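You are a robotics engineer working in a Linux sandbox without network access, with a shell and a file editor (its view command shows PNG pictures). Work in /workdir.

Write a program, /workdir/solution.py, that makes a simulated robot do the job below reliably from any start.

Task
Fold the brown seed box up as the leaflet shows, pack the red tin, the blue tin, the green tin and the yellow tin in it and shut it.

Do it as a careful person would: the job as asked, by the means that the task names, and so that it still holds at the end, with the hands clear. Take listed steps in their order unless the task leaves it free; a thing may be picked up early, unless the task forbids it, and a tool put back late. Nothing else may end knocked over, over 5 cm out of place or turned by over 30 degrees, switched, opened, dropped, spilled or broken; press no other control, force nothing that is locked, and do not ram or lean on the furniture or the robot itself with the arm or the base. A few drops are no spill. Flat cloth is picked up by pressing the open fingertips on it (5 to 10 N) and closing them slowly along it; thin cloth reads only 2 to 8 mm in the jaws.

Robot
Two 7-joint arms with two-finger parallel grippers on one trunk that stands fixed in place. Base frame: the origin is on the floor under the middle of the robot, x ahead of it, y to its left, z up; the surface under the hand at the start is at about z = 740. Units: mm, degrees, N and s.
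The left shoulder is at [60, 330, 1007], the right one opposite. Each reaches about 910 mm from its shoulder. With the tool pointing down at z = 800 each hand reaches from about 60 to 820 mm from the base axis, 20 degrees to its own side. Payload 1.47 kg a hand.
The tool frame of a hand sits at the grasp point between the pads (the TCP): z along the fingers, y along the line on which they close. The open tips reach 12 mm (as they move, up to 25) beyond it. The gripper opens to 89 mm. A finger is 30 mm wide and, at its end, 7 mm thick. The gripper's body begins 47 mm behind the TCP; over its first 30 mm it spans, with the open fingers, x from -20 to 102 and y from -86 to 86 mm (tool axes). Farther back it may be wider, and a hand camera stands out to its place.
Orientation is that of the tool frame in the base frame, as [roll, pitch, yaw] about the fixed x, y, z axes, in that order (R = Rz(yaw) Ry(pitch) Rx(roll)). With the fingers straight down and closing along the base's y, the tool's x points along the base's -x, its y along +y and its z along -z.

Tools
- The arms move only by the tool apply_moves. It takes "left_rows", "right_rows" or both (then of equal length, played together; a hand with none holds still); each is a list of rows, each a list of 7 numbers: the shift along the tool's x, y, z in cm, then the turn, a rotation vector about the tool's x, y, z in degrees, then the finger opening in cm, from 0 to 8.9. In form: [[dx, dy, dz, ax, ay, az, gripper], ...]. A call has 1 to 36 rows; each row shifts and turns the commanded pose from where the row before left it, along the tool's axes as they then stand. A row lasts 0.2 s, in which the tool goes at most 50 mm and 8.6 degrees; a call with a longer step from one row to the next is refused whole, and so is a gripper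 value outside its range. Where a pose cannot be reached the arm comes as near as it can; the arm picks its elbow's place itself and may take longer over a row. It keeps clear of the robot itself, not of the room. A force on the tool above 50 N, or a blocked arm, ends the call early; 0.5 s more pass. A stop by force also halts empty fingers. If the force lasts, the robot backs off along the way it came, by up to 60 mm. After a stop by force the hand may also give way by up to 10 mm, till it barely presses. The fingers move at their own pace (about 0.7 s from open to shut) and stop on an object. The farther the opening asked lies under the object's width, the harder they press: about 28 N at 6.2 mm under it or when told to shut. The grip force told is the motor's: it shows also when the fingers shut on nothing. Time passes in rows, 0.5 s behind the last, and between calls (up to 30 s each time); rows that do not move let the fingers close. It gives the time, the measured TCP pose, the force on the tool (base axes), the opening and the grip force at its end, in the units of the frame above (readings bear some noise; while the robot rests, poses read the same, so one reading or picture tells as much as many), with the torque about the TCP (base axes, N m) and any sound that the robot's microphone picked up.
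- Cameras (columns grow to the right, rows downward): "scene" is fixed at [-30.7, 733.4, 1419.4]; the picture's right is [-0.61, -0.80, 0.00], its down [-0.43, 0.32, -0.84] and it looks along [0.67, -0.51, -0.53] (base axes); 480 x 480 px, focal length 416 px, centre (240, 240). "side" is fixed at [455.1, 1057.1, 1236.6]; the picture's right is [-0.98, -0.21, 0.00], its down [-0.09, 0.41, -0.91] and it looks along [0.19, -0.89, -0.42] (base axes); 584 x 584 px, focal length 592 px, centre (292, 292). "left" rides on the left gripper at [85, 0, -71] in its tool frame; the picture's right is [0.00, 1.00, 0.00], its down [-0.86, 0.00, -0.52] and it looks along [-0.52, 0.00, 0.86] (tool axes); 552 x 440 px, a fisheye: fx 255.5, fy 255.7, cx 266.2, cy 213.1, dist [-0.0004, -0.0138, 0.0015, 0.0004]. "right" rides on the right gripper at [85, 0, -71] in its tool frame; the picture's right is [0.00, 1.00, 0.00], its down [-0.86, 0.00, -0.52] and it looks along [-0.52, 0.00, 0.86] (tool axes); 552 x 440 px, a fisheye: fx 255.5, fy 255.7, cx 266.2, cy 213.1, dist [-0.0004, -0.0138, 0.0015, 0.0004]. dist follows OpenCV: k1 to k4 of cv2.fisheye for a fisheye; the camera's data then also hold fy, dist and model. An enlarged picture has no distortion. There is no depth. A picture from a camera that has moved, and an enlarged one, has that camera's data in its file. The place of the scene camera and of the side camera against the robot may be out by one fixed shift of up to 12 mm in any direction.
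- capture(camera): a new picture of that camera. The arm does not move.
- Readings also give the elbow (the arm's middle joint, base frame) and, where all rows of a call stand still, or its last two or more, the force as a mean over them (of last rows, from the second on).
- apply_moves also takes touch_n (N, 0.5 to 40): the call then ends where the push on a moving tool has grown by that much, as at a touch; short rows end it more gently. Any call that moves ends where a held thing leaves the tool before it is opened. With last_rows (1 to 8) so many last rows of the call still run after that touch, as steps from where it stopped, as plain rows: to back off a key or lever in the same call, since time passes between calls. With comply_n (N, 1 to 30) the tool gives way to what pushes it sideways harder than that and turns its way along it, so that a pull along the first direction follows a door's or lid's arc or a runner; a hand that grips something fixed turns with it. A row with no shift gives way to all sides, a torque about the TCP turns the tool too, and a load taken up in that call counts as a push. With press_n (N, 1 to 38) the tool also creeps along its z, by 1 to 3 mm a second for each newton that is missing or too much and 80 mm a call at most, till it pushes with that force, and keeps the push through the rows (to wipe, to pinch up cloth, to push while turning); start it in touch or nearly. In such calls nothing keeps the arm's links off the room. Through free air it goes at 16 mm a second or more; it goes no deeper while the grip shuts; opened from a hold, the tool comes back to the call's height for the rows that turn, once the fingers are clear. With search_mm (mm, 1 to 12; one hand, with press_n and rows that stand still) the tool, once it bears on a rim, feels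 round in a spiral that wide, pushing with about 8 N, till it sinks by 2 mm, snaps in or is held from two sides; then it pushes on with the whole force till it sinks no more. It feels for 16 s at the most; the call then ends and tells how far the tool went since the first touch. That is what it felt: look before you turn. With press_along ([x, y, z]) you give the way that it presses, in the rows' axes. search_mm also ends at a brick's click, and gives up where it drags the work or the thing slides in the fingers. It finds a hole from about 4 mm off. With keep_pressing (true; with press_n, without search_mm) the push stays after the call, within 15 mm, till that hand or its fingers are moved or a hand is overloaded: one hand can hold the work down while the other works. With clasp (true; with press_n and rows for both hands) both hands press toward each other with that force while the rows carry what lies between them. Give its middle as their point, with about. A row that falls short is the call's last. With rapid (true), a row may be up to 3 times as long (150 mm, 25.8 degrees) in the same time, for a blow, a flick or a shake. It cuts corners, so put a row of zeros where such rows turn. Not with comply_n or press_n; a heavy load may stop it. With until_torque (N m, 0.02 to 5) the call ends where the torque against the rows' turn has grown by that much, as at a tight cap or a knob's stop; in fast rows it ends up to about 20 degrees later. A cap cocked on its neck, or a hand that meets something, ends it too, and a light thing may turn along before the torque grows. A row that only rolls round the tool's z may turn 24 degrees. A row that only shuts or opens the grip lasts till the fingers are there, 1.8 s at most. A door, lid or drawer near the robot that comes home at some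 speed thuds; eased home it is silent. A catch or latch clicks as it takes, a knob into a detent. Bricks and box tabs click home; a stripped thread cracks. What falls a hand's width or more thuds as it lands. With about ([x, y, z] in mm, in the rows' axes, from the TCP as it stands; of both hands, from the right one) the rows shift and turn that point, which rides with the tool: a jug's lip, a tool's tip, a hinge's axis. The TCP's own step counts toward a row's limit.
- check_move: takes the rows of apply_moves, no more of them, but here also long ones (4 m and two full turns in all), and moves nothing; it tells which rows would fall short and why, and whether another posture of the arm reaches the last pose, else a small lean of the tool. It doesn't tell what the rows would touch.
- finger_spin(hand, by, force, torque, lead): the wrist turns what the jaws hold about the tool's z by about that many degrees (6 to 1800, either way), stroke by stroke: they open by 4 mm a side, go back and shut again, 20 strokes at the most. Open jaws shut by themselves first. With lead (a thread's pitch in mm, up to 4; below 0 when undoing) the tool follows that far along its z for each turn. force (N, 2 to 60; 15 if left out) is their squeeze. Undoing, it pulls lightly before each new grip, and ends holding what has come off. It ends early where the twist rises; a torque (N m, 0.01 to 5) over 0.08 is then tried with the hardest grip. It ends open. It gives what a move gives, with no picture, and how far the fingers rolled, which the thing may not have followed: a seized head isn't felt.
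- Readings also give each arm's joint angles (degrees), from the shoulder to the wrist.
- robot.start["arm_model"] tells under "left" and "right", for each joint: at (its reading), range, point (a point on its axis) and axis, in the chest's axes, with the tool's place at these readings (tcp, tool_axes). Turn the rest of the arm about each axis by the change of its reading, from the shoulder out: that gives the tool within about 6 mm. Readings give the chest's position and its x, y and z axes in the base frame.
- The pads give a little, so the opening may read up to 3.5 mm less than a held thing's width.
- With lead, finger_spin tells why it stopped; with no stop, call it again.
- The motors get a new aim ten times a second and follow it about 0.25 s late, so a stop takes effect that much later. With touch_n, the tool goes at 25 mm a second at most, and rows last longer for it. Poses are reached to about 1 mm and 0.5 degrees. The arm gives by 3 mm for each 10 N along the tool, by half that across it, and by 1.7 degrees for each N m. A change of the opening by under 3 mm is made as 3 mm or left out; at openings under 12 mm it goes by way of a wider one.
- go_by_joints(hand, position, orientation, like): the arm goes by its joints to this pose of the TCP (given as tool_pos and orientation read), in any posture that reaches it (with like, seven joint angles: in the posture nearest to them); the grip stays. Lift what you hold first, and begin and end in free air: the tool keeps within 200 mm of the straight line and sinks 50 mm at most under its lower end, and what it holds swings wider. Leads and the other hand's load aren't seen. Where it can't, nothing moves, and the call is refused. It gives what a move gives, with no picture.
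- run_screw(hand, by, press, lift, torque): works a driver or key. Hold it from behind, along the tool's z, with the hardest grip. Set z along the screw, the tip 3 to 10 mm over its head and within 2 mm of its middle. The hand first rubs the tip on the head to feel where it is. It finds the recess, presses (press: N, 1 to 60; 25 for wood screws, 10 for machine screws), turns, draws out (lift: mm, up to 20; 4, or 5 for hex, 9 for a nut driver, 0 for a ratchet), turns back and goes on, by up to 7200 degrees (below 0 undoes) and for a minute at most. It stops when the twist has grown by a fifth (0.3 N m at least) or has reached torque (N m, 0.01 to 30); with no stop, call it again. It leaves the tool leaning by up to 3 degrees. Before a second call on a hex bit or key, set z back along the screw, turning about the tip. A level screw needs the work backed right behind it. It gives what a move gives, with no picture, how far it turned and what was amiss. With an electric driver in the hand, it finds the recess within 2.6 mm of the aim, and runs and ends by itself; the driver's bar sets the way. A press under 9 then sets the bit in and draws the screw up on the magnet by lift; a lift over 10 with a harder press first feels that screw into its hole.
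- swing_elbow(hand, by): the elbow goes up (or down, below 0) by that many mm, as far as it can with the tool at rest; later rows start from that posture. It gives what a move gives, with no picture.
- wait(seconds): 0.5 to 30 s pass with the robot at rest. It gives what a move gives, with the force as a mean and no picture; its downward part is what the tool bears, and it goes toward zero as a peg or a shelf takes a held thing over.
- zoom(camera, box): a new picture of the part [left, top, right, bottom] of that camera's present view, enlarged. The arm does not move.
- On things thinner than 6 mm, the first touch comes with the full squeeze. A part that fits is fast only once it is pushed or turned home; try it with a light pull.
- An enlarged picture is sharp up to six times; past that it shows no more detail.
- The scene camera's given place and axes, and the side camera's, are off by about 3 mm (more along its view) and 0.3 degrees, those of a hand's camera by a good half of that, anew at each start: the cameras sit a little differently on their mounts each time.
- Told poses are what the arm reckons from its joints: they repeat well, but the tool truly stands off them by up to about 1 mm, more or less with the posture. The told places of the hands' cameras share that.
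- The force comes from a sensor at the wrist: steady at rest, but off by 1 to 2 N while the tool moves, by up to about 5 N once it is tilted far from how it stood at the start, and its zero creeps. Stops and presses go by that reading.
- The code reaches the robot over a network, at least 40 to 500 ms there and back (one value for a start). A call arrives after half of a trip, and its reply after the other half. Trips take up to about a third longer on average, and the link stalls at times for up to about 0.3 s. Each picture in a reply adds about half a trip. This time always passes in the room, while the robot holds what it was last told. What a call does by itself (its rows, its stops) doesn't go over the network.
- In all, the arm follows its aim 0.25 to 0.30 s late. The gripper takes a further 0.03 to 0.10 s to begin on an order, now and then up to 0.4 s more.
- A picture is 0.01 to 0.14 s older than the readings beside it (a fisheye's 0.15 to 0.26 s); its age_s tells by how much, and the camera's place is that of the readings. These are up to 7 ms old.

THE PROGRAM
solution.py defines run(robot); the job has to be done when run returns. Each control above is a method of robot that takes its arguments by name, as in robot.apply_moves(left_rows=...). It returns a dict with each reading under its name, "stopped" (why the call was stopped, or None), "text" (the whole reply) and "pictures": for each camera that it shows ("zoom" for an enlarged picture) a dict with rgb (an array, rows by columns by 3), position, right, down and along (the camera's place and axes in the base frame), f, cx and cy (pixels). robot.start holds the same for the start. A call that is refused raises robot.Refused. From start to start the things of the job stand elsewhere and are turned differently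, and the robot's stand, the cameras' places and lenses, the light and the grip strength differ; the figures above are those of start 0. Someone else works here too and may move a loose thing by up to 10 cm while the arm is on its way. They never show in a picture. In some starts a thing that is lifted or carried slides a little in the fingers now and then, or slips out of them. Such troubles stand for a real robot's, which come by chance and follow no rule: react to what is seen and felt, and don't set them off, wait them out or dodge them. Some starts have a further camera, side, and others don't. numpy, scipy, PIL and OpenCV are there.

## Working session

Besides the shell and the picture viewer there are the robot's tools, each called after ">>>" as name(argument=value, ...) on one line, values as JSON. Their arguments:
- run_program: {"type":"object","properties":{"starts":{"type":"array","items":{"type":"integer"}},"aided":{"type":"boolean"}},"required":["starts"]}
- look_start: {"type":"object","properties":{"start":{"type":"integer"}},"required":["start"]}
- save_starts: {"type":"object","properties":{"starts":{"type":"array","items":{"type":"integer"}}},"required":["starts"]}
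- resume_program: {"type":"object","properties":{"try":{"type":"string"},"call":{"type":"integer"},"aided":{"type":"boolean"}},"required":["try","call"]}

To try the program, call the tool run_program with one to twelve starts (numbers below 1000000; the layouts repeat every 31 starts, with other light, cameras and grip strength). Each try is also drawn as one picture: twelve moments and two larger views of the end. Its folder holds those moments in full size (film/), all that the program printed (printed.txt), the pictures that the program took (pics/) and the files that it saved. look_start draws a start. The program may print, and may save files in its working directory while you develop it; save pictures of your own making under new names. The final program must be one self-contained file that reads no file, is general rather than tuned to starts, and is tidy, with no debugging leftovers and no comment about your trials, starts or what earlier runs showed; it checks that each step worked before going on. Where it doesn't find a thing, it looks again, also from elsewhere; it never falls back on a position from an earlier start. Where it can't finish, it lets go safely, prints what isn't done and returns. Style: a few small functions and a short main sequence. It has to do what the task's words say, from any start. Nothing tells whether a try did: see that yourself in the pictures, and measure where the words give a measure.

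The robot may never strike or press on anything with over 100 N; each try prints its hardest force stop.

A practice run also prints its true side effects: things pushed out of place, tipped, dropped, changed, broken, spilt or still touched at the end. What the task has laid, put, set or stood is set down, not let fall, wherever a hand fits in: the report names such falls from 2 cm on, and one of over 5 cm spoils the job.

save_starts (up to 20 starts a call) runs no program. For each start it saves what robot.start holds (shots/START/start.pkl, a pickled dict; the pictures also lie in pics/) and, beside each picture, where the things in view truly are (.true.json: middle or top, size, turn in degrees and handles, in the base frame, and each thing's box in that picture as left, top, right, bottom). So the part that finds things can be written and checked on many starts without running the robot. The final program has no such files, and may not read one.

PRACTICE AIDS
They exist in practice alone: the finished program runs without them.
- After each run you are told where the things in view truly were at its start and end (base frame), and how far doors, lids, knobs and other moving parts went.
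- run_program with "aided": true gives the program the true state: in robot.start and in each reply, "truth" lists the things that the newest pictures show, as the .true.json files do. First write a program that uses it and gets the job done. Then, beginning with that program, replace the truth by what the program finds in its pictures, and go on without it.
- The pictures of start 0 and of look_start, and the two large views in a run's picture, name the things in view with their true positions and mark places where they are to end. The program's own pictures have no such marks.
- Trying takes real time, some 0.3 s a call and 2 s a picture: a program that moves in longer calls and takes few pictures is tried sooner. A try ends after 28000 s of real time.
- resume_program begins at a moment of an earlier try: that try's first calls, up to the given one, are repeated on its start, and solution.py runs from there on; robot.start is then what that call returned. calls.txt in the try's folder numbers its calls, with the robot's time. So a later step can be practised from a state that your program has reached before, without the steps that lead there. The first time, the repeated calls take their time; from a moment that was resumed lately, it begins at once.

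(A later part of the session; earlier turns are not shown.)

View /tmp/miss069b.png

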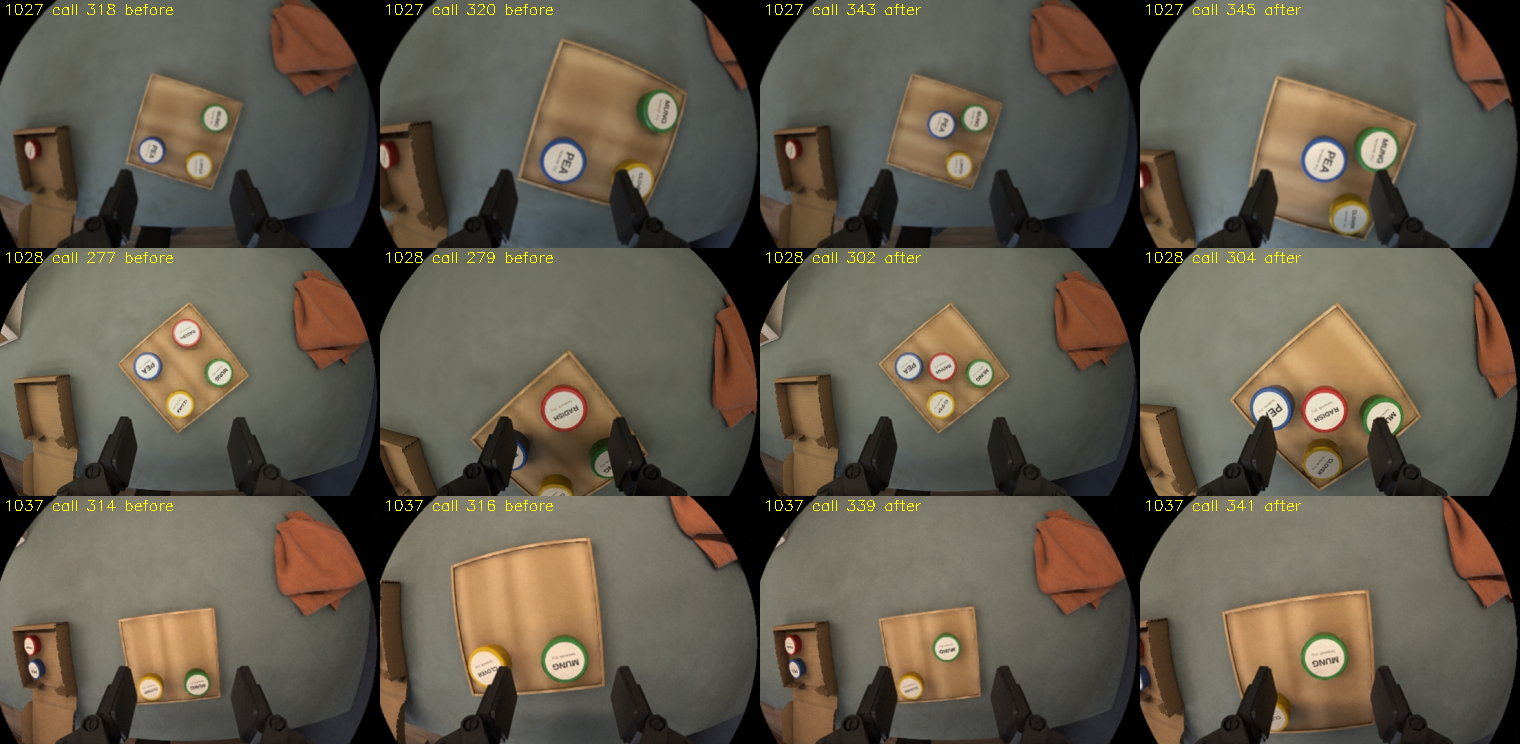

